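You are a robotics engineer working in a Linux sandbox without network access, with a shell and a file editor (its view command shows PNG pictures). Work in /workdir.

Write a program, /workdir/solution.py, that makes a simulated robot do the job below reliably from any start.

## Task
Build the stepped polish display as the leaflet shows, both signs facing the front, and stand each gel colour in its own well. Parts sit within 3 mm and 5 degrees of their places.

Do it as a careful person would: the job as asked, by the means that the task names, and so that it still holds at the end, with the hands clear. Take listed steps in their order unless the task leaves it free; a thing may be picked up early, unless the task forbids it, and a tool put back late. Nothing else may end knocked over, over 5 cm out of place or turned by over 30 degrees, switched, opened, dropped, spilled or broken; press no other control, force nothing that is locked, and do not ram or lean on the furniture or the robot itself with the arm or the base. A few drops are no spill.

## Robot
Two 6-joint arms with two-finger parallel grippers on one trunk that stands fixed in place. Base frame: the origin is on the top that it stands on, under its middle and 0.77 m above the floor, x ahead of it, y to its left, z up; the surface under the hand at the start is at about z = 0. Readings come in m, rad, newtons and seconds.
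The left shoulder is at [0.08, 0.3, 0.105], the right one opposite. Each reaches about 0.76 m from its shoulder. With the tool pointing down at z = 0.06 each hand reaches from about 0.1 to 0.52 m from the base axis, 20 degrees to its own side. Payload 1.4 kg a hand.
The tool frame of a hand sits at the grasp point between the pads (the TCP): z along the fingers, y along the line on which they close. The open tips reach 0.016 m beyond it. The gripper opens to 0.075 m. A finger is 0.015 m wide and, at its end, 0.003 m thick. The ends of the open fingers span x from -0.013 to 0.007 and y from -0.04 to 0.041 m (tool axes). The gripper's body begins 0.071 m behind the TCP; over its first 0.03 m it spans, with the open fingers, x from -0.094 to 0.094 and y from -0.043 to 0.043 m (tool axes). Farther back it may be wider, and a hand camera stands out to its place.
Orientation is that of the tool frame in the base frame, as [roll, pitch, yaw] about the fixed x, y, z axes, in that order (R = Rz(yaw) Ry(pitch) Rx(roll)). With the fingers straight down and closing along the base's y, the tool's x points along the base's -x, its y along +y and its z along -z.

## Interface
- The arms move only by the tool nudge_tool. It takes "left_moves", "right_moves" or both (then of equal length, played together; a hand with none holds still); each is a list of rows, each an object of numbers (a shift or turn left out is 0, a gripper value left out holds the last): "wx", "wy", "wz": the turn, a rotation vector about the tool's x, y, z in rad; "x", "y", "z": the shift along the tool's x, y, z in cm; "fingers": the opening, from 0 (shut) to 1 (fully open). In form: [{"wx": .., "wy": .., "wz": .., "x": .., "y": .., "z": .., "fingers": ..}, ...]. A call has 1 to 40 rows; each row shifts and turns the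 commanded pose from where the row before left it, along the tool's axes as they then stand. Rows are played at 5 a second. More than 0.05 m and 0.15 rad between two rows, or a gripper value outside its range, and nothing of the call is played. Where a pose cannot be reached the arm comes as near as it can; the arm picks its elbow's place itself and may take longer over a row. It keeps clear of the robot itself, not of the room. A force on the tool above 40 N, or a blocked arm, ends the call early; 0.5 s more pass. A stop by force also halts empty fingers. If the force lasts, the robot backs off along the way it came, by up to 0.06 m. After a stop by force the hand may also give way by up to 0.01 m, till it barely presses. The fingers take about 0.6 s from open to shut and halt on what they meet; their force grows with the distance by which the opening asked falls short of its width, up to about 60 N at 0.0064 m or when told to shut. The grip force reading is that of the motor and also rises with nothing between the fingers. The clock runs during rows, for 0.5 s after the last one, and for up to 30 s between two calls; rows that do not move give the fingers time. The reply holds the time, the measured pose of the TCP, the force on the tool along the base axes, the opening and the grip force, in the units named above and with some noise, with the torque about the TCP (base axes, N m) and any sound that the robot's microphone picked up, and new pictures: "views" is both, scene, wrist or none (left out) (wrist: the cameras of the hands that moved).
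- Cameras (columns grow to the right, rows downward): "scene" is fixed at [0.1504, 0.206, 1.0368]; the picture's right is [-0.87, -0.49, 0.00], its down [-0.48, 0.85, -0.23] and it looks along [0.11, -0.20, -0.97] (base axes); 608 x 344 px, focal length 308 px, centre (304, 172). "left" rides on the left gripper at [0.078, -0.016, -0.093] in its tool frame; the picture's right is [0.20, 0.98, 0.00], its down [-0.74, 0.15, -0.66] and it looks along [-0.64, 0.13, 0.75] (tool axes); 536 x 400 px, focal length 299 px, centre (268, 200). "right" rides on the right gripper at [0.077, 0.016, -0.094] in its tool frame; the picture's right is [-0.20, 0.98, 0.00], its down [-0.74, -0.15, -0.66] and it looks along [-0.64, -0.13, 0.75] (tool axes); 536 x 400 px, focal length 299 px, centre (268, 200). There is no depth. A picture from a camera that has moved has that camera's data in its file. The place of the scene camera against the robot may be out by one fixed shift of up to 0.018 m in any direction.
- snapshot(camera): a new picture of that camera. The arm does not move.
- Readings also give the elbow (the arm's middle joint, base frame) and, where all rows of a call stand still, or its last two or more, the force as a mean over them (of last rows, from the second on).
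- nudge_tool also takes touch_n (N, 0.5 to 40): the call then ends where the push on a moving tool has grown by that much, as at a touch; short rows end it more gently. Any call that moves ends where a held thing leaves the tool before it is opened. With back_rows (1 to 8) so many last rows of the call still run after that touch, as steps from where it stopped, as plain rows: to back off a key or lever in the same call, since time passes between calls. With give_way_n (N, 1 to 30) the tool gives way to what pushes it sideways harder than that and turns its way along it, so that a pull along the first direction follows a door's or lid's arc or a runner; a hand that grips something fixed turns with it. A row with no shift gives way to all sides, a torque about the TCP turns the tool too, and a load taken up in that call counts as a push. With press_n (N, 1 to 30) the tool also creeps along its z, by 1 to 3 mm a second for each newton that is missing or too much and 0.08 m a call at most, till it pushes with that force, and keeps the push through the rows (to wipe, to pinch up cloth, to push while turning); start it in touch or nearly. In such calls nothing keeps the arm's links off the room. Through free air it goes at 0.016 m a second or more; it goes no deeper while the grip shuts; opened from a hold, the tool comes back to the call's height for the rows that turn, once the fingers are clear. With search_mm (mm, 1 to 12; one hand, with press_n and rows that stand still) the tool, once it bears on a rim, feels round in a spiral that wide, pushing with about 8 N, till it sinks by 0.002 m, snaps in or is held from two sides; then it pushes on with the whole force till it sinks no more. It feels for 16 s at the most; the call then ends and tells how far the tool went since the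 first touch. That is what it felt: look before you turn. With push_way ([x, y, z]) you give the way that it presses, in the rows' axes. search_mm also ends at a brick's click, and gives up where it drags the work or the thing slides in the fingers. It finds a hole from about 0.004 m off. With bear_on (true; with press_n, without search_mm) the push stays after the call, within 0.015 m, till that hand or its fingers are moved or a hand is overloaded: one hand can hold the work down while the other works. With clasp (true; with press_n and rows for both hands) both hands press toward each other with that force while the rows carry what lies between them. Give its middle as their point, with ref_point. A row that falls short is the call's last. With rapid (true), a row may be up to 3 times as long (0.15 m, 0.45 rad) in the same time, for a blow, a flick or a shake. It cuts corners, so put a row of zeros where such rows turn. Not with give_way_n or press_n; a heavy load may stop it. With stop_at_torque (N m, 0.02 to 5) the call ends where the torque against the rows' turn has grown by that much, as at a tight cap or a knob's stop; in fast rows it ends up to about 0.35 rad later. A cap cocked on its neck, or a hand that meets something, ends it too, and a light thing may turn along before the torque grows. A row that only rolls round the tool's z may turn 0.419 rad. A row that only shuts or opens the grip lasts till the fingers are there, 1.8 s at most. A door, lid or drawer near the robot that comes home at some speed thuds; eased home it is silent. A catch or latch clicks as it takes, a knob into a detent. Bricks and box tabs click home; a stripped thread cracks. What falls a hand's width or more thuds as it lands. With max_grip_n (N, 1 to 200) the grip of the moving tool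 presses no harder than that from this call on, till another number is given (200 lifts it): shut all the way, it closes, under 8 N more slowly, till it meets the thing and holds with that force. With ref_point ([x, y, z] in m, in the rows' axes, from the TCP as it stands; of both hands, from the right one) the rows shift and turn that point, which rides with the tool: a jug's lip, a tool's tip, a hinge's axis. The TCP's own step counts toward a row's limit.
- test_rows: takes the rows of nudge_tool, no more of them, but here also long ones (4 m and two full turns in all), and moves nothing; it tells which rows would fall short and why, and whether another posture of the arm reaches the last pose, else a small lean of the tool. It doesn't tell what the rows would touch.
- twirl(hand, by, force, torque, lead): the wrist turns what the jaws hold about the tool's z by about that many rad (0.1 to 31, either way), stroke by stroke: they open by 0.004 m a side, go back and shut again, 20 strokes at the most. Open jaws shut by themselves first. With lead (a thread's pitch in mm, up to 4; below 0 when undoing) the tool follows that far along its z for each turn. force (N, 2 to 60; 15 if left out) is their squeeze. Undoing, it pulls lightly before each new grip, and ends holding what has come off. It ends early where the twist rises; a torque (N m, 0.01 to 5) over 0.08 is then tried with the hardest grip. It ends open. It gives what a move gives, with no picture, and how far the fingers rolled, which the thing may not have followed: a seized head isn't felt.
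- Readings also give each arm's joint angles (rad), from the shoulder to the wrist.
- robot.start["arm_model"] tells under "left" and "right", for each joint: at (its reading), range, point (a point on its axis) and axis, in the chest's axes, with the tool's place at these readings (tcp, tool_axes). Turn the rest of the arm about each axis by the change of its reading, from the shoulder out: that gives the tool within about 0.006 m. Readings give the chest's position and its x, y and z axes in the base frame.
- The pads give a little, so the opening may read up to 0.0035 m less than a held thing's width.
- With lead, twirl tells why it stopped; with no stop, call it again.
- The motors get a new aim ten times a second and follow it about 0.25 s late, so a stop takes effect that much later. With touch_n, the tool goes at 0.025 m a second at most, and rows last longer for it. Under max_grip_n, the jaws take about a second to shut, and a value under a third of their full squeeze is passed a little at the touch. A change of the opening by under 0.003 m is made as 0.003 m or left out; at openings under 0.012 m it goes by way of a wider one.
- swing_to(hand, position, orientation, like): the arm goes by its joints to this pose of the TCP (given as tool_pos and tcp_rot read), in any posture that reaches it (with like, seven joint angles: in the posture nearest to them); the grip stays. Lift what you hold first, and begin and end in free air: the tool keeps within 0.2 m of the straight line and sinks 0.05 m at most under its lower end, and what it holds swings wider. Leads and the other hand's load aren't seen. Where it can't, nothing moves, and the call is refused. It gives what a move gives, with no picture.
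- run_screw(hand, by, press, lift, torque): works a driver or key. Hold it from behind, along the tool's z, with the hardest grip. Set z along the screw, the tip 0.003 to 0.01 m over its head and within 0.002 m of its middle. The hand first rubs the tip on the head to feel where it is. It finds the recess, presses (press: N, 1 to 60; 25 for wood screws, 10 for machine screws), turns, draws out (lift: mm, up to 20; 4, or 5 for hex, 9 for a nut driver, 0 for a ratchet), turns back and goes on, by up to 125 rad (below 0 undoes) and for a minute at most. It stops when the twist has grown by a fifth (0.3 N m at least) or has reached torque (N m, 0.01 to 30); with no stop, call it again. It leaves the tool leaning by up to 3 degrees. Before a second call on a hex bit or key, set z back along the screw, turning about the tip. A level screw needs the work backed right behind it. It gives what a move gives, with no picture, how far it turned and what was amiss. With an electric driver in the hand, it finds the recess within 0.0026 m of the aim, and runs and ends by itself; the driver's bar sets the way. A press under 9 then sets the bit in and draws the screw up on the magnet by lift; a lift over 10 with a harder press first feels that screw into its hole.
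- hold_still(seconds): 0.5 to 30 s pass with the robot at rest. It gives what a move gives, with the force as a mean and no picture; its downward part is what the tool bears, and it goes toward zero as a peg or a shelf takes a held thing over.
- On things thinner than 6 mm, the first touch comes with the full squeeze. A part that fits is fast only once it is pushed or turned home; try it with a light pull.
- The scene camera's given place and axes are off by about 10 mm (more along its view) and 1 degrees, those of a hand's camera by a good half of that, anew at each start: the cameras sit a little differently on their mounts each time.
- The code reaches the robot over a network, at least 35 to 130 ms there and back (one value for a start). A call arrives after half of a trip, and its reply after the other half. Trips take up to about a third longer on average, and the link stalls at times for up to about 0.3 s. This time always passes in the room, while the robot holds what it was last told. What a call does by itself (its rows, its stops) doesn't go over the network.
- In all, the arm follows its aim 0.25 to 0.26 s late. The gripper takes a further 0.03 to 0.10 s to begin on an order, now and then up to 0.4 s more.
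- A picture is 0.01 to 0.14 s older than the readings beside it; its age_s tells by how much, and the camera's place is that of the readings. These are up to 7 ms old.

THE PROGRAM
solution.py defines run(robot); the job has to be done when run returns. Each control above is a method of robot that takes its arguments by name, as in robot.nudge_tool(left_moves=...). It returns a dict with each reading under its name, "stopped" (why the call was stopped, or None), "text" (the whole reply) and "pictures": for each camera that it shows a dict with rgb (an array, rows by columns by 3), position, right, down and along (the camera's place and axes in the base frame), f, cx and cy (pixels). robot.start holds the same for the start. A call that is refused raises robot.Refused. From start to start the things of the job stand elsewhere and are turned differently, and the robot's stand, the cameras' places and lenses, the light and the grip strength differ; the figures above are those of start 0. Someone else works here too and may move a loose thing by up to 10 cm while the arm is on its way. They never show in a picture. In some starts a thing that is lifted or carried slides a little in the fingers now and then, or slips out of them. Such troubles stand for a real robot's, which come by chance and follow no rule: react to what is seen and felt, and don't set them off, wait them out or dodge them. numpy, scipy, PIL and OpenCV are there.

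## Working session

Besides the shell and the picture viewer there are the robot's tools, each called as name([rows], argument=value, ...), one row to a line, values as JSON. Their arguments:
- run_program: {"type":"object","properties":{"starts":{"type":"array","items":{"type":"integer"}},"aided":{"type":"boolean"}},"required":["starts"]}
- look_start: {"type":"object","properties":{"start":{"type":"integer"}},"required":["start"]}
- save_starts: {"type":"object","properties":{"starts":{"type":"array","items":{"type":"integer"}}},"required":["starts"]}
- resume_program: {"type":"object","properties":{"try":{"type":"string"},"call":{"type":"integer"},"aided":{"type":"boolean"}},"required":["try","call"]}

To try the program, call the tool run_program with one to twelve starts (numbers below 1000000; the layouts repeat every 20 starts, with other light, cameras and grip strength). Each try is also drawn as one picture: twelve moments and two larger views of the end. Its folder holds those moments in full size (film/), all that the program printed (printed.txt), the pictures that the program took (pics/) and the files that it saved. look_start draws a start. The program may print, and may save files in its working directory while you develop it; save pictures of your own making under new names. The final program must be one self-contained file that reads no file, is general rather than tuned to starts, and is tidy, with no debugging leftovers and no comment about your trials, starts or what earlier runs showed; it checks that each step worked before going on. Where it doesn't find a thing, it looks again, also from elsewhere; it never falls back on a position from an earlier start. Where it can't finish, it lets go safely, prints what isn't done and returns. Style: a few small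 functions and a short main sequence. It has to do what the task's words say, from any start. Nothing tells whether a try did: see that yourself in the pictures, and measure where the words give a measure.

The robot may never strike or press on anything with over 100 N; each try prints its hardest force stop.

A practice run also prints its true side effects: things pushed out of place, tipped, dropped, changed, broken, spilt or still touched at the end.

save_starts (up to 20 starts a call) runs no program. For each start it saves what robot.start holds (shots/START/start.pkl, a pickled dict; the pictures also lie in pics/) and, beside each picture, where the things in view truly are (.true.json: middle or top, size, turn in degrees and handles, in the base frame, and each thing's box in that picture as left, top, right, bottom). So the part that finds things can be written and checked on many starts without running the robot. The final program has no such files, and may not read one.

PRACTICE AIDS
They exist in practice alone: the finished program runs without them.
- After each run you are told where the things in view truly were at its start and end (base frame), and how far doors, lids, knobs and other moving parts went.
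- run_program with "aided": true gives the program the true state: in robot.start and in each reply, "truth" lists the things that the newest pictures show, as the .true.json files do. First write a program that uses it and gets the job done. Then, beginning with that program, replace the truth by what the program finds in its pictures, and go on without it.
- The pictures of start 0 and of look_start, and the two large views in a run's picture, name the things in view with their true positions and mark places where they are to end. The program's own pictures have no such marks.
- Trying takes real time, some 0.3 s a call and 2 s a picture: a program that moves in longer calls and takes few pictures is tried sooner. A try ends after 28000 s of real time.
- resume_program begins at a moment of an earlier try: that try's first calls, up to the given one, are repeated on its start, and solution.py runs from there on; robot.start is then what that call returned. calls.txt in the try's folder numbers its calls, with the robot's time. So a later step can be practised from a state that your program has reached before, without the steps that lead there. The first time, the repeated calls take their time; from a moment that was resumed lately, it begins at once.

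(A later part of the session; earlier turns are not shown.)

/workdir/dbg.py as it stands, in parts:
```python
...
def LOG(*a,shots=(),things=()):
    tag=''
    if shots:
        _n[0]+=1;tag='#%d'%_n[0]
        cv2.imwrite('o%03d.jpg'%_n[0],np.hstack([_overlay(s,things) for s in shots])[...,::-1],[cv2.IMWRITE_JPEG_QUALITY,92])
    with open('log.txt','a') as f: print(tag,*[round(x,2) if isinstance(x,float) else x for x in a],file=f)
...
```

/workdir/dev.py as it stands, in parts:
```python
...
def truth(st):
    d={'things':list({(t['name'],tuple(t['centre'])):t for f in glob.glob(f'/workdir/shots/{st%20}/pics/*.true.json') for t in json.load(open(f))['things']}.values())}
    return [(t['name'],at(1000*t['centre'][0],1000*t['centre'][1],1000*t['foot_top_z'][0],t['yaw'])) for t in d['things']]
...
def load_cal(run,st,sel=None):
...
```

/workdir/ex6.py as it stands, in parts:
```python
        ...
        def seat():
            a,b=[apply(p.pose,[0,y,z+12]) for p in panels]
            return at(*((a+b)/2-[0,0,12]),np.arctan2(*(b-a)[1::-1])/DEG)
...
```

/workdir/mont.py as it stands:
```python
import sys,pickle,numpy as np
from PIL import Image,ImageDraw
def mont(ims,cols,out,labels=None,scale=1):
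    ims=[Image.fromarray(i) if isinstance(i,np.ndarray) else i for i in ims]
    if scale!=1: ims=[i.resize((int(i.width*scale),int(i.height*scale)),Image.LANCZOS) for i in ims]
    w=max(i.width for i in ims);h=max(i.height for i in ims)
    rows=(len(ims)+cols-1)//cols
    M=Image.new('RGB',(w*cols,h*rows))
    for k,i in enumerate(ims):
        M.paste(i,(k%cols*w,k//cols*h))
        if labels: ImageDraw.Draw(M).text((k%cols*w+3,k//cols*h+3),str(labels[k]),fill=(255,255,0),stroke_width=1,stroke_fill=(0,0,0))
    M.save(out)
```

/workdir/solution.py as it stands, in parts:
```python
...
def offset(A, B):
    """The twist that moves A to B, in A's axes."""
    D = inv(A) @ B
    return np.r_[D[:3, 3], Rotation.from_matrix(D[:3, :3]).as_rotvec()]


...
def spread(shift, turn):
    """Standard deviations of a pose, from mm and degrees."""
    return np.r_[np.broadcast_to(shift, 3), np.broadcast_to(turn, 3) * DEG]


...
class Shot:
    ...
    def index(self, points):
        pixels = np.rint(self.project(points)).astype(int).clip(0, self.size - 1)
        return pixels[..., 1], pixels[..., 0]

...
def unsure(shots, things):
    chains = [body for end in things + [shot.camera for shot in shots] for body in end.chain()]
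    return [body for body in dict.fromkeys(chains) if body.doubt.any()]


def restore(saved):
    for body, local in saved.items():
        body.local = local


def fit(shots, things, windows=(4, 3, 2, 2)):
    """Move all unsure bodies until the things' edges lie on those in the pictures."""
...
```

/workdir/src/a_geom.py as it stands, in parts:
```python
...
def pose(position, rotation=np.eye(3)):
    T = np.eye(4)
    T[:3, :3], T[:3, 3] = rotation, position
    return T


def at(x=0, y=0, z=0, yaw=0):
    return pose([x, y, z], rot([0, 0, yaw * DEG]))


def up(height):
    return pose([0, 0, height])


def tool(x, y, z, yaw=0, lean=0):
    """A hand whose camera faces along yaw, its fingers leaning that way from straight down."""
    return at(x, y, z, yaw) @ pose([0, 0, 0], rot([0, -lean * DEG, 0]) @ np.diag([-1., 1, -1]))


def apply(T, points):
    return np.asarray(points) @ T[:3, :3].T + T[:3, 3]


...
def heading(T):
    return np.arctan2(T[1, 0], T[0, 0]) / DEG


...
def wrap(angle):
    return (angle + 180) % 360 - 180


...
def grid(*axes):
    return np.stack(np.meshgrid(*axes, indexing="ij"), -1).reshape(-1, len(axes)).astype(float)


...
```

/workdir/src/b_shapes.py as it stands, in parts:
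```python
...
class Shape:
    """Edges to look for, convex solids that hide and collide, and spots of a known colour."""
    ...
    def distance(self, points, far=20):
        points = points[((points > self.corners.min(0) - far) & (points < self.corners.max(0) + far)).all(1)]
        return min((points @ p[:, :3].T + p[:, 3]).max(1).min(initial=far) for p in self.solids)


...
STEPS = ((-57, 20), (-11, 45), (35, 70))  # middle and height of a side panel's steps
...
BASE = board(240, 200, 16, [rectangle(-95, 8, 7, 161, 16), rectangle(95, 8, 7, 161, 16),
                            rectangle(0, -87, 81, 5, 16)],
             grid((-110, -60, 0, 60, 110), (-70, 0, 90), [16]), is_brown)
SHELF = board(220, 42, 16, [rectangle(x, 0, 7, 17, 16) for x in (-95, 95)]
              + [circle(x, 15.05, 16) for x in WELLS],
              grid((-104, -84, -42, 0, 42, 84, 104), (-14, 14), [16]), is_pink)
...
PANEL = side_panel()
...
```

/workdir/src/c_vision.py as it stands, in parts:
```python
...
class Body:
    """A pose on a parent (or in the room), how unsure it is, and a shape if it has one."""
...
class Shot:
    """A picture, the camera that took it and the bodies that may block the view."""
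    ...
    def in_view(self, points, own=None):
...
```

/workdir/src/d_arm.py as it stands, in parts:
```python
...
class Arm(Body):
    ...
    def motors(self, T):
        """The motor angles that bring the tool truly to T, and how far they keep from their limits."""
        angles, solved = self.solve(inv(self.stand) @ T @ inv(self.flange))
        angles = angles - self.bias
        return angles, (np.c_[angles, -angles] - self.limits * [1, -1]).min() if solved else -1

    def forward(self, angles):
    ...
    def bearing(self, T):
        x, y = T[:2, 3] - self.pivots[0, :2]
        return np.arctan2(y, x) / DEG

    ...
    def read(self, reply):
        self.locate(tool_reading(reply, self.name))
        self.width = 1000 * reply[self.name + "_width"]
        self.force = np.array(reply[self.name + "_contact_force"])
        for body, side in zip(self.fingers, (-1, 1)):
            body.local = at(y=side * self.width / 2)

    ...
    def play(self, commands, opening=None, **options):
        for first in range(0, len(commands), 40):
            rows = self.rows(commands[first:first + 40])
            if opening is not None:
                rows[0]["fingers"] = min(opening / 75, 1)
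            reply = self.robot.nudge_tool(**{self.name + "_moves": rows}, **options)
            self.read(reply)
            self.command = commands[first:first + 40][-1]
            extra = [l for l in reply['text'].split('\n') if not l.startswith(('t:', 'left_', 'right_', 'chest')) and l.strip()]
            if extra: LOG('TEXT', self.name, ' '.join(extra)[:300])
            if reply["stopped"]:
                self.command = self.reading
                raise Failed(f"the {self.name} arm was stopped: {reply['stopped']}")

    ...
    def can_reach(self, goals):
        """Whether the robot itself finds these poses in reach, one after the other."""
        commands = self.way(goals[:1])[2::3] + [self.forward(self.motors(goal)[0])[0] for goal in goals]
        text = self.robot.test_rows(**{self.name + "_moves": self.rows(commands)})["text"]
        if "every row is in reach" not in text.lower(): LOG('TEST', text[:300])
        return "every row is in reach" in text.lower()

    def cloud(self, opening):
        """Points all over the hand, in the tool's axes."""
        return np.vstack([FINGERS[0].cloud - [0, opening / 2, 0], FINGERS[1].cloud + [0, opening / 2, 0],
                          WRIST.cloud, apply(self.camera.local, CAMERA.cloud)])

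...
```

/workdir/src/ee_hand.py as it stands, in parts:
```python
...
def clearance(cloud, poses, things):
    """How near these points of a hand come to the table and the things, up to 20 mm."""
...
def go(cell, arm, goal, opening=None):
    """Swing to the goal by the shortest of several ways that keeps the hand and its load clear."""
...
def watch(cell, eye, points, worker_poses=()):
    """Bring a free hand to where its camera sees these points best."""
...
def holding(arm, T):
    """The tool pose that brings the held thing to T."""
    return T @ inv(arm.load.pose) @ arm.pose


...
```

```bash
cd /workdir && cat src/e_calib.py src/ee_hand.py src/f_base.py
```

```text
# ---------------------------------------------------------------- getting to know the arms

def calibrate_camera(arm, pictures):
    """Find where the camera sits on the hand, from the open fingers that all its pictures share."""
    mean = dict(pictures[0], rgb=np.mean([picture["rgb"] for picture in pictures], axis=0))
    shot = Shot(mean, arm.camera, [])
    snap([shot], arm.camera, arm.fingers, grid(*[span(21, 1.5)] * 3), 2)
    arm.camera.doubt = spread(5, .35)
    fit([shot], arm.fingers, (6, 4, 3, 2, 2))
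    arm.camera.doubt = np.zeros(6)
    if min(body.support for body in arm.fingers) < .5:
        raise Failed(f"the {arm.name} camera does not show its fingers")


def calibrate_joints(sightings):
    """Fit the arms' errors to sightings (arm, angles, base seen from the tool); gives the base's pose."""
    arms = list(dict.fromkeys(arm for arm, _, _ in sightings))

    def soften(misses):
        return (misses / (1 + (misses ** 2).mean(-1, keepdims=True) / 6) ** .4).ravel()

    def cost(x):
        own, bases = x.reshape(len(arms), 21), {}
        for arm, values in zip(arms, own):
            arm.adopt(values[3:])
            bases[arm] = at(*values[:2], 0, values[2])
        misses = [offset(bases[arm], arm.truly(angles) @ seen) for arm, angles, seen in sightings]
        return np.r_[soften(misses / spread(.7, .17)), soften(2 * (own[0, :3] - own[-1, :3]) * [1, 1, 3]),
                     own[:, 3:].ravel()]

    guesses = [arm.truly(angles) @ seen for arm, angles, seen in sightings]
    guess = min(guesses, key=lambda T: sum(min(norm(offset(T, U) / spread(3, 1)), 30) for U in guesses))
    x = np.ravel([np.r_[guess[:2, 3], heading(guess), arm.errors] for arm in arms])
    x = least_squares(cost, x, max_nfev=25).x
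    cost(x)
    return at(*x[-21:-19], 0, x[-19])


def calibrate(views):
    """Find the base in these views (arm, picture) and the arms' errors with it."""
    sightings, base = {}, None
    for anywhere in (True, False, False):
        for k, (arm, picture) in enumerate(views):
            if k not in sightings:
                shot = arm.recall(picture)
                thing = find_base(shot) if anywhere or base is None else Body(base, spread(15, 3), BASE)
                if thing and hone([shot], thing, 15, 1 if anywhere else 5) > .92 and thing.seen > 300:
                    sightings[k] = arm, arm.angles, inv(arm.pose) @ thing.pose
        if sightings:
            base = calibrate_joints(list(sightings.values()))
    return base, [arm for arm, _, _ in sightings.values()]


def find_base(shot):
    places = grid(np.arange(130, 460, 6), span(160, 6), [0])
    found = search(shot, BASE, places, np.arange(-180, 180, 4.), spread(25, 5), 5)
    return found[0] if found else None


# ---------------------------------------------------------------- finding a way

LYING = spread((8, 8, 0), (0, 0, 2.5))
STANDING = spread((8, 8, .3), (.1, 3, 2.5))
IN_JAWS = spread((2, .12, 2), (.15, 2, .15))


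class Cell:
    """The arms and all that is known of the things on the table."""

    def __init__(self, robot):
        self.left, self.right = self.arms = Arm(robot, "left"), Arm(robot, "right")
        self.base, self.things = None, []

    def other(self, arm):
        return self.right if arm is self.left else self.left

    def without(self, *bodies):
        return [thing for thing in self.things if thing not in bodies]

    def shot(self, arm):
        return arm.shot(self.things + self.other(arm).gripper)


def clearance(cloud, poses, things):
    """How near these points of a hand come to the table and the things, up to 20 mm."""
    room = 20
    for T in poses:
        points = apply(T, cloud)
        room = min([room, points[:, 2].min()] + [thing.shape.distance(apply(inv(thing.pose), points))
                                                 for thing in things if norm(thing.pose[:3, 3] - T[:3, 3]) < 330])
    return room


def choose(options, opening, obstacles):
    """The plan of the best option (cost, arm, poses, plan): clear of the obstacles and well in reach."""
    rated = []
    for cost, arm, poses, plan in options:
        slack = min(arm.motors(T)[1] for T in poses)
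        room = clearance(arm.cloud(opening), poses, obstacles) if slack > .04 else 0
        if room > 1.5:
            rated.append((cost - min(slack / .2, 1) - 2 * min(room / 10, 1), len(rated), arm, poses, plan, slack, room))
    for _, _, arm, poses, plan, slack, room in sorted(rated)[:12]:
        if arm.can_reach(poses):
            LOG('chose', arm.name, P(poses[0]), P(poses[-1]), slack, room)
            return plan
    return None


def raised(arm, T, rise, back):
    """The pose higher and nearer to the arm's foot, leaning as much more as its reach needs."""
    T = pose(up(rise)[:3, 3] + back * (arm.pivots[0] - T[:3, 3]) * [1, 1, 0]) @ T
    for lean in (0, 10, 20, 30):
        leaning = moved(T, [0, 0, 0, 0, -lean * DEG, 0])
        if arm.motors(leaning)[1] > .03:
            break
    return leaning


def go(cell, arm, goal, opening=None):
    """Swing to the goal by the shortest of several ways that keeps the hand and its load clear."""
    cloud = arm.cloud(max(arm.width, opening or 0))
    if arm.load:
        cloud = np.vstack([cloud, apply(inv(arm.pose) @ arm.load.pose, arm.load.shape.cloud)])
    obstacles, best = cell.without(arm.load), (-np.inf, [goal])
    wanted = min(15, clearance(cloud, [arm.expected, goal], obstacles) - .5)
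    detours = [(0, 0), (30, 0), (60, 0), (100, 0), (30, .25), (70, .25), (120, .25), (150, 0), (60, .45), (150, .4)]
    for pair in sorted(itertools.product(detours, repeat=2), key=lambda pair: np.sum(np.multiply(pair, [1, 300]))):
        stops = [raised(arm, T, *detour) for T, detour in zip((arm.expected, goal), pair) if detour[0]] + [goal]
        if min(arm.motors(T)[1] for T in stops) > 0:
            poses = [arm.truly(arm.solve(T)[0]) for T in arm.way(stops)]
            best = max(best, (clearance(cloud, poses, obstacles), stops), key=lambda entry: entry[0])
            if best[0] >= wanted:
                break
    LOG('go', arm.name, P(goal), pair, best[0], wanted) if best[0] < wanted or pair[0][0] or pair[1][0] else 0
    if best[0] < min(wanted, 3):
        raise Failed(f"no free way for the {arm.name} hand")
    arm.travel(*best[1], opening=opening)


def watch(cell, eye, points, worker_poses=()):
    """Bring a free hand to where its camera sees these points best."""
    other, cloud, rated = cell.other(eye), eye.cloud(75), []
    shot, resting = Shot(eye.lens, eye.camera, eye.gripper[:3] + cell.things + other.gripper), eye.local
    bones = np.vstack([other.bones(T) for T in [other.pose, *worker_poses]])
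    for yaw, lean, distance in itertools.product(range(-180, 180, 15), (-10, 5, 20, 35, 50), (200, 250, 310, 380)):
        T = tool(0, 0, 0, yaw, lean)
        T[:3, 3] = points.mean(0) - apply(T @ eye.camera.local, [0, -.34 * distance, .94 * distance])
        x, y, z = T[:3, 3]
        if z > 70 and 140 < x < 400 and abs(wrap(yaw - eye.bearing(T))) < 115 and eye.motors(T)[1] > .08:
            eye.local = T
            gap = norm(eye.bones(T)[:, None] - bones, axis=2).min()
            if gap > 150 and clearance(cloud, [T], cell.things) > 15:
                rated.append((-shot.in_view(points).mean() ** 2 / distance, len(rated), T))
    eye.local = resting
    for score, _, T in sorted(rated)[:8]:
        if eye.can_reach([T]):
            LOG('watch', eye.name, P(T), 1000 * score, len(rated))
            go(cell, eye, T)
            return eye.grip(75) if eye.width < 70 else None
    raise Failed(f"the {eye.name} hand finds no place to look from")


# ---------------------------------------------------------------- taking and placing

def reach_for(cell, arm, thing, grasp, opening):
    """Bring the open hand down to the grasp, looking twice on the way."""
    go(cell, arm, up(50) @ thing.pose @ grasp, opening)
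    for reach, rise in ((15, 20), (4, 11)):
        shot = cell.shot(arm)
        hone([shot], thing, reach)
        LOG('reach', P(thing.pose), thing.support, thing.seen, shots=[shot], things=[thing])
        arm.settle(up(rise) @ thing.pose @ grasp, .8, 1 + 2 * (rise < 20))
    arm.slide(thing.pose @ grasp, 4)


def take(arm, thing, grasp, width, force=200):
    arm.grip(0, force)
    slip = offset(thing.pose @ grasp, arm.pose)
    LOG('take', arm.width, slip / spread(1, 1))
    jaws = Body(moved(np.eye(4), -slip * [1, 0, 1, 0, 1, 0]), IN_JAWS, parent=arm)
    thing.local, thing.doubt, thing.parent, arm.load = inv(grasp), np.zeros(6), jaws, thing
    return abs(arm.width - width) < 3.5


def let_go(arm, thing, opening, doubt, parent=None):
    thing.attach(parent, doubt)
    arm.load = None
    arm.grip(opening)


def holding(arm, T):
    """The tool pose that brings the held thing to T."""
    return T @ inv(arm.load.pose) @ arm.pose


def height_over(part, seat):
    """How far the part's highest corner is above its place in the seat."""
    return (apply(part.pose, part.shape.corners) - apply(seat, part.shape.corners))[:, 2].max()


def wiggle(arm, centre, radius, tap):
    """Tap round a widening spiral about the present command."""
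    turns = np.arange(20)
    spiral = [at(r * np.cos(1.1 * k), r * np.sin(1.1 * k), tap * (k % 2), .2 * radius * np.sin(.7 * k))
              for k, r in zip(turns, radius * (.25 + .75 * turns / 20))]
    arm.play([centre @ T @ inv(centre) @ arm.command for T in spiral] + [arm.command])


def insert(cell, arm, seat, depth, mates, eyes):
    """Line the held part up over its seat by sight, feel it in and push it home."""
    part = arm.load
    for attempt in range(5):
        for height in (8, 2.5):
            shots = [cell.shot(eye) for eye in eyes]
            if attempt == 0 and height == 8:
                hone(shots[-1:], mates[0], 6)
                hone(shots, part, 5)
            fit(shots, mates + [part])
            LOG('align', offset(seat(), part.pose) / spread(1, 1), [round(t.support, 2) for t in mates + [part]], shots=shots, things=mates + [part])
            arm.settle(holding(arm, up(depth + height) @ seat()), .6, 2 if height > 5 else 5)
        LOG('  set', offset(seat(), part.pose) / spread(1, 1))
        arm.slide(holding(arm, up(depth - 4) @ seat()), 2.5)
        for radius in (1.2, 2, 2.8):
            LOG('  peck', offset(seat(), part.pose) / spread(1, 1), height_over(part, seat()))
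            if height_over(part, seat()) < depth - 1.3:
                break
            wiggle(arm, seat(), radius, 2)
        if height_over(part, seat()) < depth - 1.3:
            for extra in (2, 4, 7):
                arm.slide(holding(arm, up(-extra) @ seat()), 3)
                LOG('  push', offset(seat(), part.pose) / spread(1, 1), height_over(part, seat()), arm.force)
                if height_over(part, seat()) < 1.5:
                    return True
                wiggle(arm, seat(), 1, 2)
        arm.slide(holding(arm, up(depth + 8) @ seat()), 4)
    return False


# ---------------------------------------------------------------- the base

SURVEY = ((205, 125, 165, 48, 12), (190, 140, 125, 45, 26), (220, 70, 130, 5, 5),
          (171, 45, 150, 81, 19), (290, 125, 125, 105, 0), (270, 70, 150, 155, -32))


def mirrored(arm, x, y, z, yaw, lean):
    """A pose of the left hand, or its mirror image for the right one."""
    return tool(x, arm.side * y, z, -arm.side * yaw, lean)


def park(cell, arm):
    go(cell, arm, mirrored(arm, 230, 300, 200, 10, 22))
    if arm.width < 70:
        arm.grip(75)


def survey(cell):
    """Look at the middle of the table with both hands; gives the base and the free lane it lies in."""
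    arms, views = cell.arms, []
    for arm in arms:
        park(cell, arm)
    for arm in arms:
        for view in SURVEY:
            arm.travel(mirrored(arm, *view))
            views.append((arm, arm.picture()))
        park(cell, arm)
        calibrate_camera(arm, [picture for owner, picture in views if owner is arm])
    resting = [arm.reading for arm in arms]
    base, seen_by = calibrate(views)
    if min(seen_by.count(arm) for arm in arms) < 2:
        raise Failed("the base was not found")
    lane = free_lane(views, base[1, 3])
    for arm, reading in zip(arms, resting):
        arm.locate(reading)
        arm.doubt = spread(1.5, .35)
    return Body(base, LYING, BASE), lane


def free_lane(views, middle):
    """The right and left limits of the bare wood between the trays."""
    across, wood = np.arange(-300, 300, 2.), []
    points = grid(across, np.arange(220, 400, 6), [4])[:, [1, 0, 2]]
    for arm, picture in views:
        shot = arm.recall(picture)
        r, g, b = shot.image[shot.index(points)].T
        wood.append(np.where(shot.in_view(points), np.where((r > 1.15 * b) & (g > b), 1, -1), 0))
    taken = across[(np.sum(wood, 0).reshape(len(across), -1) < 0).mean(1) > .3]
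    return max([-300, *taken[taken < middle - 80]]), min([300, *taken[taken > middle + 80]])


def rim_grasps():
    """One finger in a long slot and one outside the base."""
    for side, y, facing, lean in itertools.product((-1, 1), (8, -45, 60), (90, -90), (0, 15)):
        yield tool(side * 109.25, y, 25, facing, lean), .02 * lean + .004 * abs(y - 8)


def plan_stroke(cell, start, goal, pivot):
    """The arm, grasp and way that bring the base nearest to its goal in one go."""
    turn = wrap(heading(goal) - heading(start))
    turns = [turn + 90 * k for k in sorted(range(-4, 5), key=lambda k: abs(wrap(90 * k))) if abs(turn + 90 * k) < 215]
    for turn in turns:
        way = [start, up(40) @ start]
        if abs(turn) > 12:
            way += [at(*pivot, 40, heading(start) + share * turn) for share in np.linspace(0, 1, 7)]
        way += [at(*goal[:2, 3], height, heading(start) + turn) for height in (40, 0)]
        plan = choose([(cost, arm, [T @ grasp for T in way[1:2] + way], (arm, grasp, way))
                       for arm in cell.arms for grasp, cost in rim_grasps()], 26, cell.things[1:])
        if plan:
            return plan
    raise Failed("the base cannot be reached")


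def turn_base(cell, lane):
    """Set the base down between the trays with its front to the robot."""
    base = cell.base
    goal = at(255, np.clip(np.clip(np.mean(lane), -40, 30), lane[0] + 130, lane[1] - 130), 0, -90)
    pivot = 255, max(lane[0] + 166, np.mean(lane))
    for _ in range(5):
        if norm(offset(base.pose, goal) / spread(10, 4)) < 1:
            return
        arm, grasp, way = plan_stroke(cell, base.pose, goal, pivot)
        reach_for(cell, arm, base, grasp, 25.5)
        if not take(arm, base, grasp, 21.5):
            raise Failed('missed')
        for start, end in zip(way[:-2], way[1:-1]):
            count = int(norm(offset(start, end) / spread(25, 16))) + 1
            for k in range(1, count + 1):
                arm.slide(moved(start, offset(start, end) * k / count) @ grasp)
                arm.learn(1)
                LOG('carry', offset(moved(start, offset(start, end) * k / count), base.pose) / spread(1, 1)) if k == count else 0
        arm.lead = np.zeros(6)
        arm.slide(way[-1] @ grasp, 5)
        let_go(arm, base, 25.5, LYING)
        base.local = at(*base.pose[:2, 3], 0, heading(base.pose))
        arm.slide(up(50) @ arm.pose, 10)
        hone([cell.shot(arm)], base, 12)
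        park(cell, arm)
    raise Failed("the base did not come to its place")
```

```bash
cd /workdir && cat dbg.py ex6.py dev.py; ls runs | tail -30; ls shots | head -30
```

```text
import pickle,os,json,glob
np.set_printoptions(precision=2,suppress=True,linewidth=200,legacy='1.25')
def P(T): return '(%.1f %.1f %.1f y%.1f t%.1f)'%(*T[:3,3],heading(T),tilt(T))
_n=[0]
def _overlay(shot,things,s=1.5):
    im=cv2.resize(shot.rgb.astype(np.uint8),None,fx=s,fy=s,interpolation=cv2.INTER_CUBIC).copy()
    for t in things:
        r=shot.edges(t)
        if not len(r):continue
        px,n=shot.trace(t.pose,r);m=shot.match(t.pose,r,2);ok=(m[2]>.1)&(abs(((m[0]-px)*n).sum(1))<.9)
        for u,o in zip(px,ok): cv2.circle(im,tuple(int(v) for v in np.round(((u+.5)*s-.5)*16)),10,(0,255,0) if o else (255,0,0),-1,cv2.LINE_AA,4)
    return im
def LOG(*a,shots=(),things=()):
    tag=''
    if shots:
        _n[0]+=1;tag='#%d'%_n[0]
        cv2.imwrite('o%03d.jpg'%_n[0],np.hstack([_overlay(s,things) for s in shots])[...,::-1],[cv2.IMWRITE_JPEG_QUALITY,92])
    with open('log.txt','a') as f: print(tag,*[round(x,2) if isinstance(x,float) else x for x in a],file=f)
def truths(robot_start_no):
    d={(t['name'],tuple(t['centre'])):t for f in glob.glob(f'/workdir/shots/{robot_start_no%20}/pics/*.true.json') for t in json.load(open(f))['things']}
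    return [(t['name'],at(1000*t['centre'][0],1000*t['centre'][1],1000*t['foot_top_z'][0],t['yaw'])) for t in d.values()]
def which(base):
    return min(range(20),key=lambda s:norm(offset(dict(truths(s))['display base'],base)/spread(1,1)))

def miss(part,seat): return offset(seat,part.pose)/spread(1,1)
def fit_part(cell,arm,part,grasps,opening,width,seat,depth,mates,key,doubt):
    base=cell.base;eye=cell.other(arm)
    opts=[(c,arm,[up(50)@part.pose@g,part.pose@g,up(depth+12)@seat()@g,seat()@g],g) for g,c in grasps]
    grasp=choose(opts,opening,cell.without(part))
    reach_for(cell,arm,part,grasp,opening)
    take(arm,part,grasp,width)
    arm.slide(up(16)@arm.pose,4);arm.slide(up(20)@arm.pose)
    shot=cell.shot(arm);hone([shot],part,5);LOG('held',part.support,part.seen,offset(np.eye(4),part.parent.local)/spread(1,1),arm.force,shots=[shot],things=[part])
    go(cell,arm,holding(arm,up(depth+14)@seat()))
    watch(cell,eye,apply(seat(),key),[holding(arm,seat())])
    ok=insert(cell,arm,seat,depth,mates,[arm,eye])
    arm.slide(holding(arm,seat()));let_go(arm,part,opening,doubt,base)
    arm.slide(up(35)@arm.pose,8)
    shots=[cell.shot(arm),cell.shot(eye)];fit(shots,mates+[part]);LOG('free',ok,miss(part,seat()),[miss(m,base.pose) for m in mates[1:]],shots=shots,things=mates+[part])
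    park(cell,eye)
def run(robot):
    cell=Cell(robot)
    cell.base,lane=survey(cell);base=cell.base;cell.things.append(base)
    st=which(base.pose);LOG(st,P(base.pose),lane)
    T=truths(st)
    panels=sorted([Body(T,STANDING,PANEL) for n,T in T if n=='side panel'],key=lambda b:-b.pose[1,3])
    shelves=sorted([Body(T,LYING,SHELF) for n,T in T if n=='bottle shelf'],key=lambda b:-b.pose[0,3])
    header,price=Body(dict(T)['header sign'],spread((8,8,.3),(3,.1,2.5)),HEADER),Body(dict(T)['price sign'],spread((8,8,.3),(3,.1,2.5)),PRICE)
    cell.things+=panels+shelves+[header,price]+[Body(T,LYING,BOTTLE) for n,T in T if 'gel' in n]
    turn_base(cell,lane);LOG('base',P(base.pose))
    base.doubt=spread((2,2,0),(0,0,.7))
    for k,(panel,side) in enumerate(zip(panels,(-1,1))):
        key=grid((-5,5),np.arange(-80,81,16),(12,26))
        fit_part(cell,cell.right,panel,[(tool(0,-11,48,90,30),0)],22,6,lambda:base.pose@at(95*side,8,6),10,[base]+panels[:k],key,spread((.4,.4,.3),(.15,1.5,.25)))
    park(cell,cell.right)
    for k,(shelf,(y,z)) in enumerate(zip(shelves,STEPS)):
        def seat():
            a,b=[apply(p.pose,[0,y,z+12]) for p in panels]
            return at(*((a+b)/2-[0,0,12]),np.arctan2(*(b-a)[1::-1])/DEG)
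        if abs(wrap(heading(shelf.pose)+90))>90: shelf.local=shelf.local@at(yaw=180)
        key=np.vstack([grid((-100,-90,90,100),(-10,),(8,14)),grid((-95,95),(-15,0,15),(47,)),grid(np.arange(-100,101,50),(-22,),(32,))])
        fit_part(cell,cell.left,shelf,[(tool(x,0,19,0,l),abs(x)*.01+l*.01) for x in (0,21,42) for l in (0,10,20,30)],54,42,seat,16,[base]+panels+shelves[:k],key,spread((.5,.5,.4),(.5,.2,.25)))
    park(cell,cell.left)
import glob,pickle,time,json,sys
for f in sorted(glob.glob('/workdir/src/*.py')): exec(compile(open(f).read(),f,'exec'))
from mont import mont
np.set_printoptions(precision=2,suppress=True,linewidth=200)
def overlay(shot,things,s=1.5,gamma=1):
    im=cv2.resize((255*(shot.rgb/255)**gamma).astype(np.uint8),None,fx=s,fy=s,interpolation=cv2.INTER_CUBIC).copy()
    for t in things:
        r=shot.edges(t)
        if not len(r):continue
        px,n=shot.trace(t.pose,r);m=shot.match(t.pose,r,2);ok=(m[2]>.1)&(abs(((m[0]-px)*n).sum(1))<.9)
        for u,o in zip(px,ok): cv2.circle(im,tuple(np.round(((u+.5)*s-.5)*16).astype(int)),10,(0,255,0) if o else (255,0,0),-1,cv2.LINE_AA,4)
    return im

class R: pass
def truth(st):
    d={'things':list({(t['name'],tuple(t['centre'])):t for f in glob.glob(f'/workdir/shots/{st%20}/pics/*.true.json') for t in json.load(open(f))['things']}.values())}
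    return [(t['name'],at(1000*t['centre'][0],1000*t['centre'][1],1000*t['foot_top_z'][0],t['yaw'])) for t in d['things']]
def P(T): return '(%.1f %.1f %.1f y%.1f t%.1f)'%(*T[:3,3],heading(T),tilt(T))
def load_cal(run,st,sel=None):
    import os
    start,log=pickle.load(open(f'/workdir/runs/{run:03d}_start{st}/log.pkl','rb'))
    r=R();r.start=start;arms=[Arm(r,n) for n in ('left','right')];f=f'/workdir/runs/{run:03d}_start{st}/cal.pkl'
    if not os.path.exists(f):
        sel=sel or [0,1,3,8,12,14]
        for a in arms: calibrate_camera(a,[log[a.name][k] for k in sel])
        base,who=calibrate([(a,log[a.name][k]) for a in arms for k in sel])
        pickle.dump((base,[(a.errors,a.camera.local) for a in arms]),open(f,'wb'))
    base,c=pickle.load(open(f,'rb'))
    for a,(e,cam) in zip(arms,c): a.adopt(e);a.camera.local=cam
    return arms,log,base
def LOG(*a,**k): pass
002_start1
003_start2
004_start10
005_start10
006_start10
007_start1
007_start12
007_start3
007_start5
008_start0
008_start13
008_start4
008_start7
008_start8
008_start9
009_start12
010_start12
011_start12
012_start12
013_start12
014_start12
0
1
10
11
12
13
14
15
16
17
18
19
2
3
4
5
6
7
8
9
```

View /workdir/start0/pics/000_scene.png

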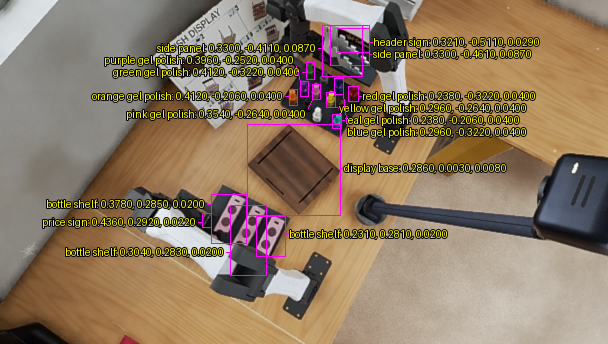

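```bash
cd /workdir && ls runs/014_start12 runs/014_start12/film runs/014_start12/pics | head -80; grep -v 'joints allow' runs/014_start12/log.txt | cut -c1-220; tail -5 runs/014_start12/calls.txt | cut -c1-200
```

```text
runs/014_start12:
calls.txt
film
film.png
log.txt
o001.jpg
o002.jpg
o003.jpg
o004.jpg
o005.jpg
pics
printed.txt
solution.py

runs/014_start12/film:
00_0s.png
01_16s.png
02_22s.png
03_35s.png
04_48s.png
05_84s.png
06_90s.png
07_101s.png
08_114s.png
09_131s.png
10_139s.png
11_153s.png

runs/014_start12/pics:
000_left.json
000_left.png
000_right.json
000_right.png
000_scene.json
000_scene.png
005_left.json
005_left.png
006_left.json
006_left.png
008_left.json
008_left.png
009_left.json
009_left.png
011_left.json
011_left.png
012_left.json
012_left.png
015_left.json
015_left.png
016_left.json
016_left.png
018_left.json
018_left.png
019_left.json
019_left.png
022_left.json
022_left.png
023_left.json
023_left.png
027_right.json
027_right.png
028_right.json
028_right.png
030_right.json
030_right.png
031_right.json
031_right.png
034_right.json
034_right.png
035_right.json
035_right.png
038_right.json
038_right.png
039_right.json
039_right.png
041_right.json
041_right.png
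042_right.json
042_right.png
045_right.json
 12 (249.4 30.8 0.0 y91.2 t0.0) (-122.0, 184.0)
 chose left (292.0 141.0 65.0 y-178.8 t180.0) (210.0 -79.2 25.0 y-0.0 t180.0) 0.13 9.0
#1 reach (248.3 30.8 0.0 y91.1 t0.0) 1.0 197
#2 reach (248.9 30.1 0.0 y91.1 t0.0) 1.0 171
 take 21.3 [ 0.36  0.35 -1.15 -0.32  0.21  0.1 ]
 carry [ 4.99 -2.2  -6.98 -0.56 -1.59  0.02]
 carry [ 1.78 -2.59 -2.64 -1.3  -0.86 -0.06]
 carry [-1.76 -3.47 -0.99 -0.85  0.53 -0.29]
 carry [-0.35 -2.02 -0.82 -0.92  0.29 -0.21]
 carry [ 0.3  -2.95 -1.43 -0.91  0.48 -0.26]
 carry [-1.08 -2.76 -2.13 -0.89  0.65 -0.06]
 carry [-1.03 -2.02 -0.87 -0.73  0.46 -0.27]
 carry [-2.91 -2.11 -1.84 -0.86  0.5  -0.1 ]
 carry [-0.39 -2.04 -0.54 -0.57 -0.22 -0.07]
 base (252.2 33.5 0.0 y-90.2 t0.0)
 chose right (292.0 -379.6 102.0 y-177.0 t150.0) (249.5 128.5 54.0 y179.8 t150.0) 0.33 10.97
#3 reach (302.9 -381.1 4.0 y-87.5 t0.2) 0.92 304
#4 reach (304.4 -381.2 4.0 y-87.4 t0.4) 0.89 303
 take 5.4 [-0.41 -0.58 -0.23 -0.14 -0.19 -0.23]
#5 held 0.88 150 [ 0.17  0.03 -1.08 -0.11  0.22  0.06] [-0.5 -0.1 -1.2]
 go right (250.2 128.5 77.1 y179.9 t149.8) ((60, 0), (30, 0)) 14.0 13.5
85 143.8 s nudge_tool
86 144.9 s nudge_tool
87 145.0 s snapshot
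88 145.2 s snapshot
89 152.4 s nudge_tool
```

View /workdir/runs/014_start12/film.png

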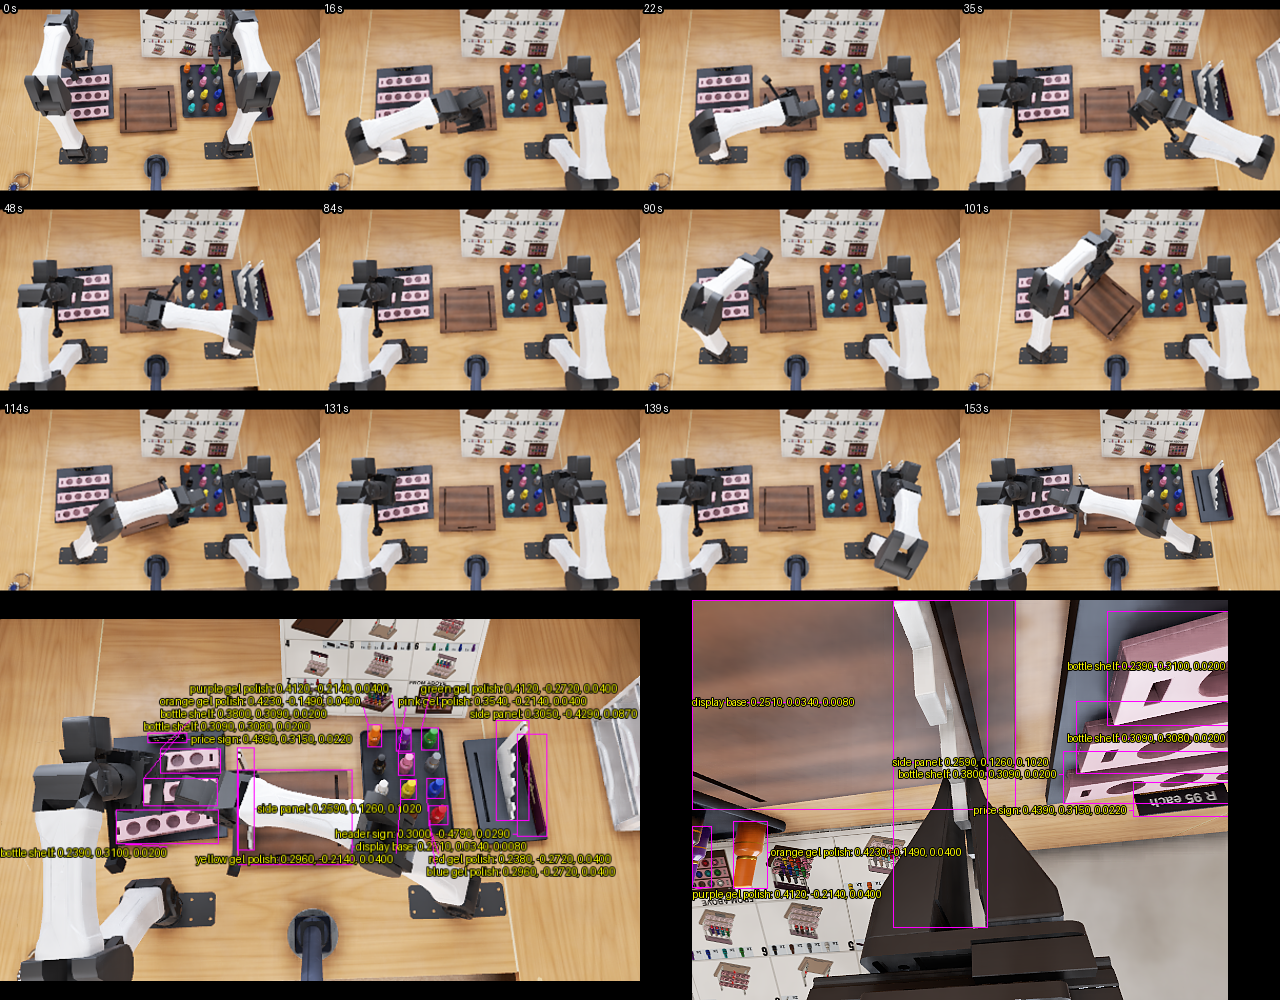

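```bash
cd /workdir && cat > q1.py <<'E'
exec(open('dev.py').read())
for st in range(20):
    T=truth(st)
    b=dict(T)['display base']
    sh=sorted([t for n,t in T if n=='bottle shelf'],key=lambda t:t[0,3])
    pr=dict(T).get('price sign')
    bo=np.array([t[:2,3] for n,t in T if 'gel' in n])
    pn=sorted([t for n,t in T if n=='side panel'],key=lambda t:-t[1,3])
    f=lambda t:'(%d %d %d)'%(t[0,3],t[1,3],heading(t))
    ymin=min(apply(t,SHELF.corners)[:,1].min() for t in sh)
    print(st,'B',f(b),'S',*map(f,sh),'ymin %d'%ymin,'Pr',f(pr) if pr is not None else None,'bot x%d..%d y%d..%d'%(bo[:,0].min(),bo[:,0].max(),bo[:,1].min(),bo[:,1].max()),'P',*map(f,pn),'H',f(dict(T)['header sign']))
E
python3 q1.py
```

```text
0 B (286 3 167) S (231 281 -85) (304 283 -87) (378 285 -85) ymin 169 Pr (436 292 -86) bot x238..412 y-322..-206 P (330 -411 -91) (330 -461 -91) H (321 -511 179)
1 B (220 -35 84) S (175 255 -88) (248 253 -90) (321 252 -88) ymin 141 Pr (380 257 -89) bot x189..365 y-375..-247 P (220 -476 -75) (233 -524 -75) H (239 -575 -165)
2 B (289 34 -88) S (175 358 -93) (248 350 -95) (320 341 -94) ymin 229 Pr (379 340 -94) bot x188..377 y-272..-156 P (246 -373 -91) (245 -423 -91) H (237 -473 179)
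3 B (302 -6 -4) S (225 250 -88) (298 248 -90) (371 246 -89) ymin 135 Pr (430 250 -89) bot x238..412 y-322..-206 P (304 -418 -83) (310 -468 -83) H (308 -518 -173)
4 B (252 -9 -162) S (225 287 -87) (298 286 -89) (365 349 -89) ymin 175 Pr (430 291 -88) bot x238..412 y-322..-198 P (345 -400 -91) (344 -450 -91) H (335 -500 179)
5 B (358 2 -93) S (222 320 97) (303 281 -91) (376 278 -90) ymin 168 Pr (435 281 -90) bot x238..412 y-322..-206 P (321 -411 -91) (319 -461 -91) H (310 -511 179)
6 B (219 47 -70) S (176 345 -85) (249 347 -87) (322 349 -86) ymin 233 Pr (381 356 -86) bot x188..362 y-272..-156 P (252 -382 -76) (264 -430 -76) H (268 -481 -166)
7 B (310 -4 94) S (176 285 -87) (249 286 -89) (322 286 -87) ymin 174 Pr (381 291 -88) bot x191..367 y-320..-201 P (282 -410 -90) (282 -460 -90) H (274 -510 180)
8 B (300 67 -1) S (230 357 -93) (302 349 -95) (375 341 -94) ymin 229 Pr (434 339 -94) bot x248..423 y-269..-153 P (351 -374 -88) (353 -414 -88) H (347 -464 -178)
9 B (333 62 5) S (235 342 -93) (317 309 89) (380 326 -93) ymin 198 Pr (439 325 -94) bot x225..428 y-272..-153 P (273 -371 -80) (281 -420 -80) H (281 -471 -170)
10 B (293 39 -80) S (176 319 -88) (249 317 -90) (322 314 -89) ymin 203 Pr (381 318 -89) bot x188..362 y-272..-156 P (292 -362 -91) (291 -412 -91) H (282 -462 179)
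11 B (287 -16 83) S (228 274 -90) (301 270 -92) (374 265 -91) ymin 154 Pr (433 267 -91) bot x238..428 y-339..-193 P (312 -400 -90) (312 -450 -90) H (304 -500 180)
12 B (248 31 91) S (234 307 -86) (307 308 -88) (380 309 -87) ymin 195 Pr (439 315 -87) bot x238..423 y-272..-149 P (303 -379 -87) (306 -429 -87) H (300 -479 -177)
13 B (278 -51 -85) S (227 237 -92) (300 231 -94) (373 224 -92) ymin 113 Pr (432 225 -93) bot x224..412 y-372..-237 P (263 -448 -89) (264 -498 -89) H (257 -548 -179)
14 B (269 32 82) S (177 343 -90) (250 338 -92) (323 334 -91) ymin 223 Pr (382 336 -91) bot x193..372 y-281..-157 P (278 -380 -88) (279 -430 -88) H (273 -480 -178)
15 B (317 10 -103) S (225 297 -87) (298 296 -89) (371 296 -87) ymin 185 Pr (430 301 -88) bot x238..412 y-322..-206 P (329 -427 -91) (328 -477 -91) H (319 -527 179)
16 B (295 -9 -25) S (230 284 -89) (303 281 -91) (376 278 -89) ymin 167 Pr (435 281 -90) bot x238..412 y-322..-206 P (256 -429 -81) (264 -478 -81) H (264 -529 -171)
17 B (261 -22 -12) S (229 268 -91) (301 263 -93) (374 257 -91) ymin 146 Pr (433 258 -92) bot x238..412 y-322..-206 P (319 -427 -83) (325 -477 -83) H (323 -528 -173)
18 B (292 36 -83) S (174 335 -84) (247 339 -86) (320 342 -85) ymin 223 Pr (379 350 -85) bot x188..362 y-272..-156 P (262 -380 -83) (268 -430 -83) H (266 -480 -173)
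19 B (240 -19 -7) S (230 284 -89) (303 281 -91) (376 278 -89) ymin 167 Pr (435 281 -90) bot x238..429 y-327..-202 P (294 -425 -92) (292 -475 -92) H (282 -525 178)
```

```bash
cd /workdir && cat > obs.py <<'E'
exec(open('dev.py').read())
arms,log,_=load_cal(8,0)
L,Rr=arms
def setarm(a,T,w):
    a.local=T
    for body,side in zip(a.fingers,(-1,1)): body.local=at(y=side*w/2)
def spheres(a,T):
    piv=a.forward(a.motors(T)[0])[2]
    wrist=apply(T,[-44,0,-165]);rad=(wrist-a.pivots[0])*[1,1,0];rad/=norm(rad)
    pts=[(p,42) for p in np.linspace(piv[2],piv[3],8)]+[(wrist,42),(wrist+60*rad,38)]
    pts+=[(apply(T,p),r) for p,r in (((-44,0,-110),45),((-65,20,-68),32),((-65,-20,-68),32),((-15,20,-68),32),((-15,-20,-68),32),((-5,30,-15),22),((-5,-30,-15),22),((78,0,-100),25),((35,0,-110),22))]
    return np.array([p for p,r in pts]),np.array([r for p,r in pts])
def gap(a,T,b,U):
    p,r=spheres(a,T);q,s=spheres(b,U)
    return (norm(p[:,None]-q,axis=2)-r[:,None]-s).min()
def best(worker,eye,part,seatL,grasp,w,placed,keys,depth,top=6,ys=(-35,35)):
    out=[]
    env=[]
    for by in ys:
        B=at(255,by,0,-90)
        things=[Body(B,shape=BASE)]+[Body(B@T,shape=s) for T,s in placed]
        held=Body(B@up(depth+4)@seatL,shape=part)
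        env.append((B,things,held))
    box=Shape([],[grid((170,450),(-400,-120),(0,78)),grid((150,450),(110,450),(0,42)),grid((470,600),(-400,60),(0,250)),grid((-40,40),(-40,40),(0,900))])
    for yaw,lean,dist,du,dv in itertools.product(range(-180,180,15),(-15,0,15,30,45,60),(190,230,280,340),(0,),(-.34,-.1)):
        T=tool(0,0,0,yaw,lean)
        T[:3,3]=apply(up(depth)@seatL,keys).mean(0)-apply(T@eye.camera.local,np.array([du,dv,1])/norm([du,dv,1])*dist)
        if T[2,3]<50: continue
        sc=[]
        for B,things,held in env:
            U=B@T
            if not(abs(wrap(heading(U)+180-eye.bearing(U)))<115) : break
            slack=eye.motors(U)[1]
            if slack<.1: break
            if clearance(eye.cloud(75),[U],things+[held,Body(at(),shape=box)])<19 or box.distance(apply(U,eye.cloud(75)))<19: break
            g=min(gap(eye,U,worker,B@up(h)@seatL@grasp) for h in (0,depth+14))
            if g<30: break
            setarm(eye,U,75);setarm(worker,held.pose@grasp,w)
            shot=Shot(eye.lens,eye.camera,eye.gripper[:3]+worker.gripper+things+[held])
            v=shot.in_view(apply(B@up(depth)@seatL,keys)).mean()
            sc.append((v,g,slack))
        else:
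            v,g,s=np.min(sc,0);out.append((v*v/dist*1000,v,g,s,T[:3,3].round(),yaw,lean,dist,dv))
    out.sort(key=lambda r:-r[0])
    for r in out[:top]: print('  %.2f vis %.2f gap %.0f slack %.2f'%r[:4],*r[4:])
PL,PR=at(-95,8,6),at(95,8,6)
if __name__=='__main__':
    g=tool(0,-11,48,90,30)
    print('left slot');best(Rr,L,PANEL,PL,g,6,[],grid((-6,),np.arange(-84,85,12),(2,8,20)),10)
    print('right slot');best(Rr,L,PANEL,PR,g,6,[(PL,PANEL)],grid((-6,),np.arange(-84,85,12),(2,8,20)),10)
    pl=[(PL,PANEL),(PR,PANEL)]
    for (y,z),lean in zip(STEPS,(0,10,20)):
        key=np.vstack([grid((-100,-90,90,100),(-10,),(-6,-2)),grid((-95,95),(-8,0,8),(22,)),grid(np.arange(-100,101,50),(-23,),(12,))])
        print('shelf',y);best(L,Rr,SHELF,at(0,y+8,z+6),tool(0,0,19,0,lean),42,pl,key,16)
        pl=pl+[(at(0,y+8,z+6),SHELF)]
E
time python3 obs.py
```

```text
left slot
  2.94 vis 1.00 gap 34 slack 0.15 [-217. -140.  130.] 45 30 340 -0.1
right slot
  3.57 vis 1.00 gap 65 slack 0.28 [-41. -73.  90.] 30 60 280 -0.34
  3.41 vis 0.98 gap 46 slack 0.45 [-32. -81.  67.] 30 45 280 -0.1
  2.94 vis 1.00 gap 46 slack 0.60 [-86. -62. 130.] 15 30 340 -0.1
  2.94 vis 1.00 gap 70 slack 0.72 [-89. -49. 151.] 15 45 340 -0.34
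  2.94 vis 1.00 gap 44 slack 0.64 [ -62. -105.  130.] 30 30 340 -0.1
  2.94 vis 1.00 gap 68 slack 0.72 [-68. -93. 151.] 30 45 340 -0.34
shelf -57
  3.21 vis 0.95 gap 47 slack 0.11 [ 131. -135.  110.] 150 60 280 -0.34
  2.64 vis 0.95 gap 88 slack 0.22 [ 170. -178.   97.] 150 45 340 -0.1
  0.81 vis 0.53 gap 65 slack 0.31 [ 158. -156.  171.] 150 45 340 -0.34
  0.52 vis 0.42 gap 40 slack 0.10 [ 178. -112.  171.] 165 45 340 -0.34
shelf -11
  3.21 vis 0.95 gap 64 slack 0.43 [ 107. -120.  135.] 135 60 280 -0.34
  3.21 vis 0.95 gap 58 slack 0.34 [131. -89. 135.] 150 60 280 -0.34
  2.64 vis 0.95 gap 99 slack 0.34 [ 170. -132.  122.] 150 45 340 -0.1
  1.94 vis 0.74 gap 40 slack 0.58 [  92. -106.  172.] 135 45 280 -0.34
  1.38 vis 0.68 gap 94 slack 0.19 [195. -84. 122.] 165 45 340 -0.1
  0.99 vis 0.53 gap 35 slack 0.60 [113. -78. 172.] 150 45 280 -0.34
shelf 35
  3.21 vis 0.95 gap 81 slack 0.64 [ 76. -98. 160.] 120 60 280 -0.34
  3.21 vis 0.95 gap 75 slack 0.49 [107. -74. 160.] 135 60 280 -0.34
  3.21 vis 0.95 gap 72 slack 0.57 [131. -43. 160.] 150 60 280 -0.34
  2.64 vis 0.95 gap 133 slack 0.32 [ 145. -119.  168.] 135 60 340 -0.34
  2.64 vis 0.95 gap 109 slack 0.43 [170. -86. 147.] 150 45 340 -0.1
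  2.64 vis 0.95 gap 130 slack 0.30 [180. -76. 168.] 150 60 340 -0.34
real	0m44.682s
user	0m46.376s
sys	0m0.455s
```

```bash
cd /workdir && python3 - <<'E'
import re
s=open('src/d_arm.py').read()
s=s.replace("""if not l.startswith(('t:', 'left_', 'right_', 'chest')) and l.strip()]""","""if not l.startswith(('t:', 'left_', 'right_', 'chest')) and l.strip() and 'joints allow' not in l]""")
open('src/d_arm.py','w').write(s)
s=open('src/f_base.py').read()
s=s.replace("up(40) @ start","up(55) @ start").replace("at(*pivot, 40,","at(*pivot, 55,").replace("for height in (40, 0)","for height in (55, 0)")
open('src/f_base.py','w').write(s)
s=open('src/ee_hand.py').read()
a=s.index('def watch(');b=s.index('# ---------------------------------------------------------------- taking')
s=s[:a].rstrip()+'\n\n\n'+s[b:]
s=s.replace("""            fit(shots, mates + [part])
""","""            _s = {b: b.local for b in unsure(shots, mates + [part])}; fit(shots[:1], mates + [part]); LOG('own  ', offset(seat(), part.pose) / spread(1, 1)); restore(_s)
            fit(shots, mates + [part])
""")
open('src/ee_hand.py','w').write(s)
s=open('ex6.py').read()
s=s.replace("    watch(cell,eye,apply(seat(),key),[holding(arm,seat())])\n","    LOG('watch',eye.can_reach([base.pose@key]));go(cell,eye,base.pose@key)\n")
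s=s.replace("        key=grid((-5,5),np.arange(-80,81,16),(12,26))\n","        key=[tool(-217,-140,130,45,30),tool(-41,-73,90,30,60)][k]\n")
s=re.sub(r"        key=np.vstack.*\n","        key=[tool(140,-140,108,150,56),tool(107,-120,135,135,60),tool(107,-74,160,135,60)][k]\n",s)
open('ex6.py','w').write(s)
E
cat src/*.py dbg.py ex6.py > solution.py; grep -n "TEXT" solution.py
```

```text
581:            if extra: LOG('TEXT', self.name, ' '.join(extra)[:300])
```

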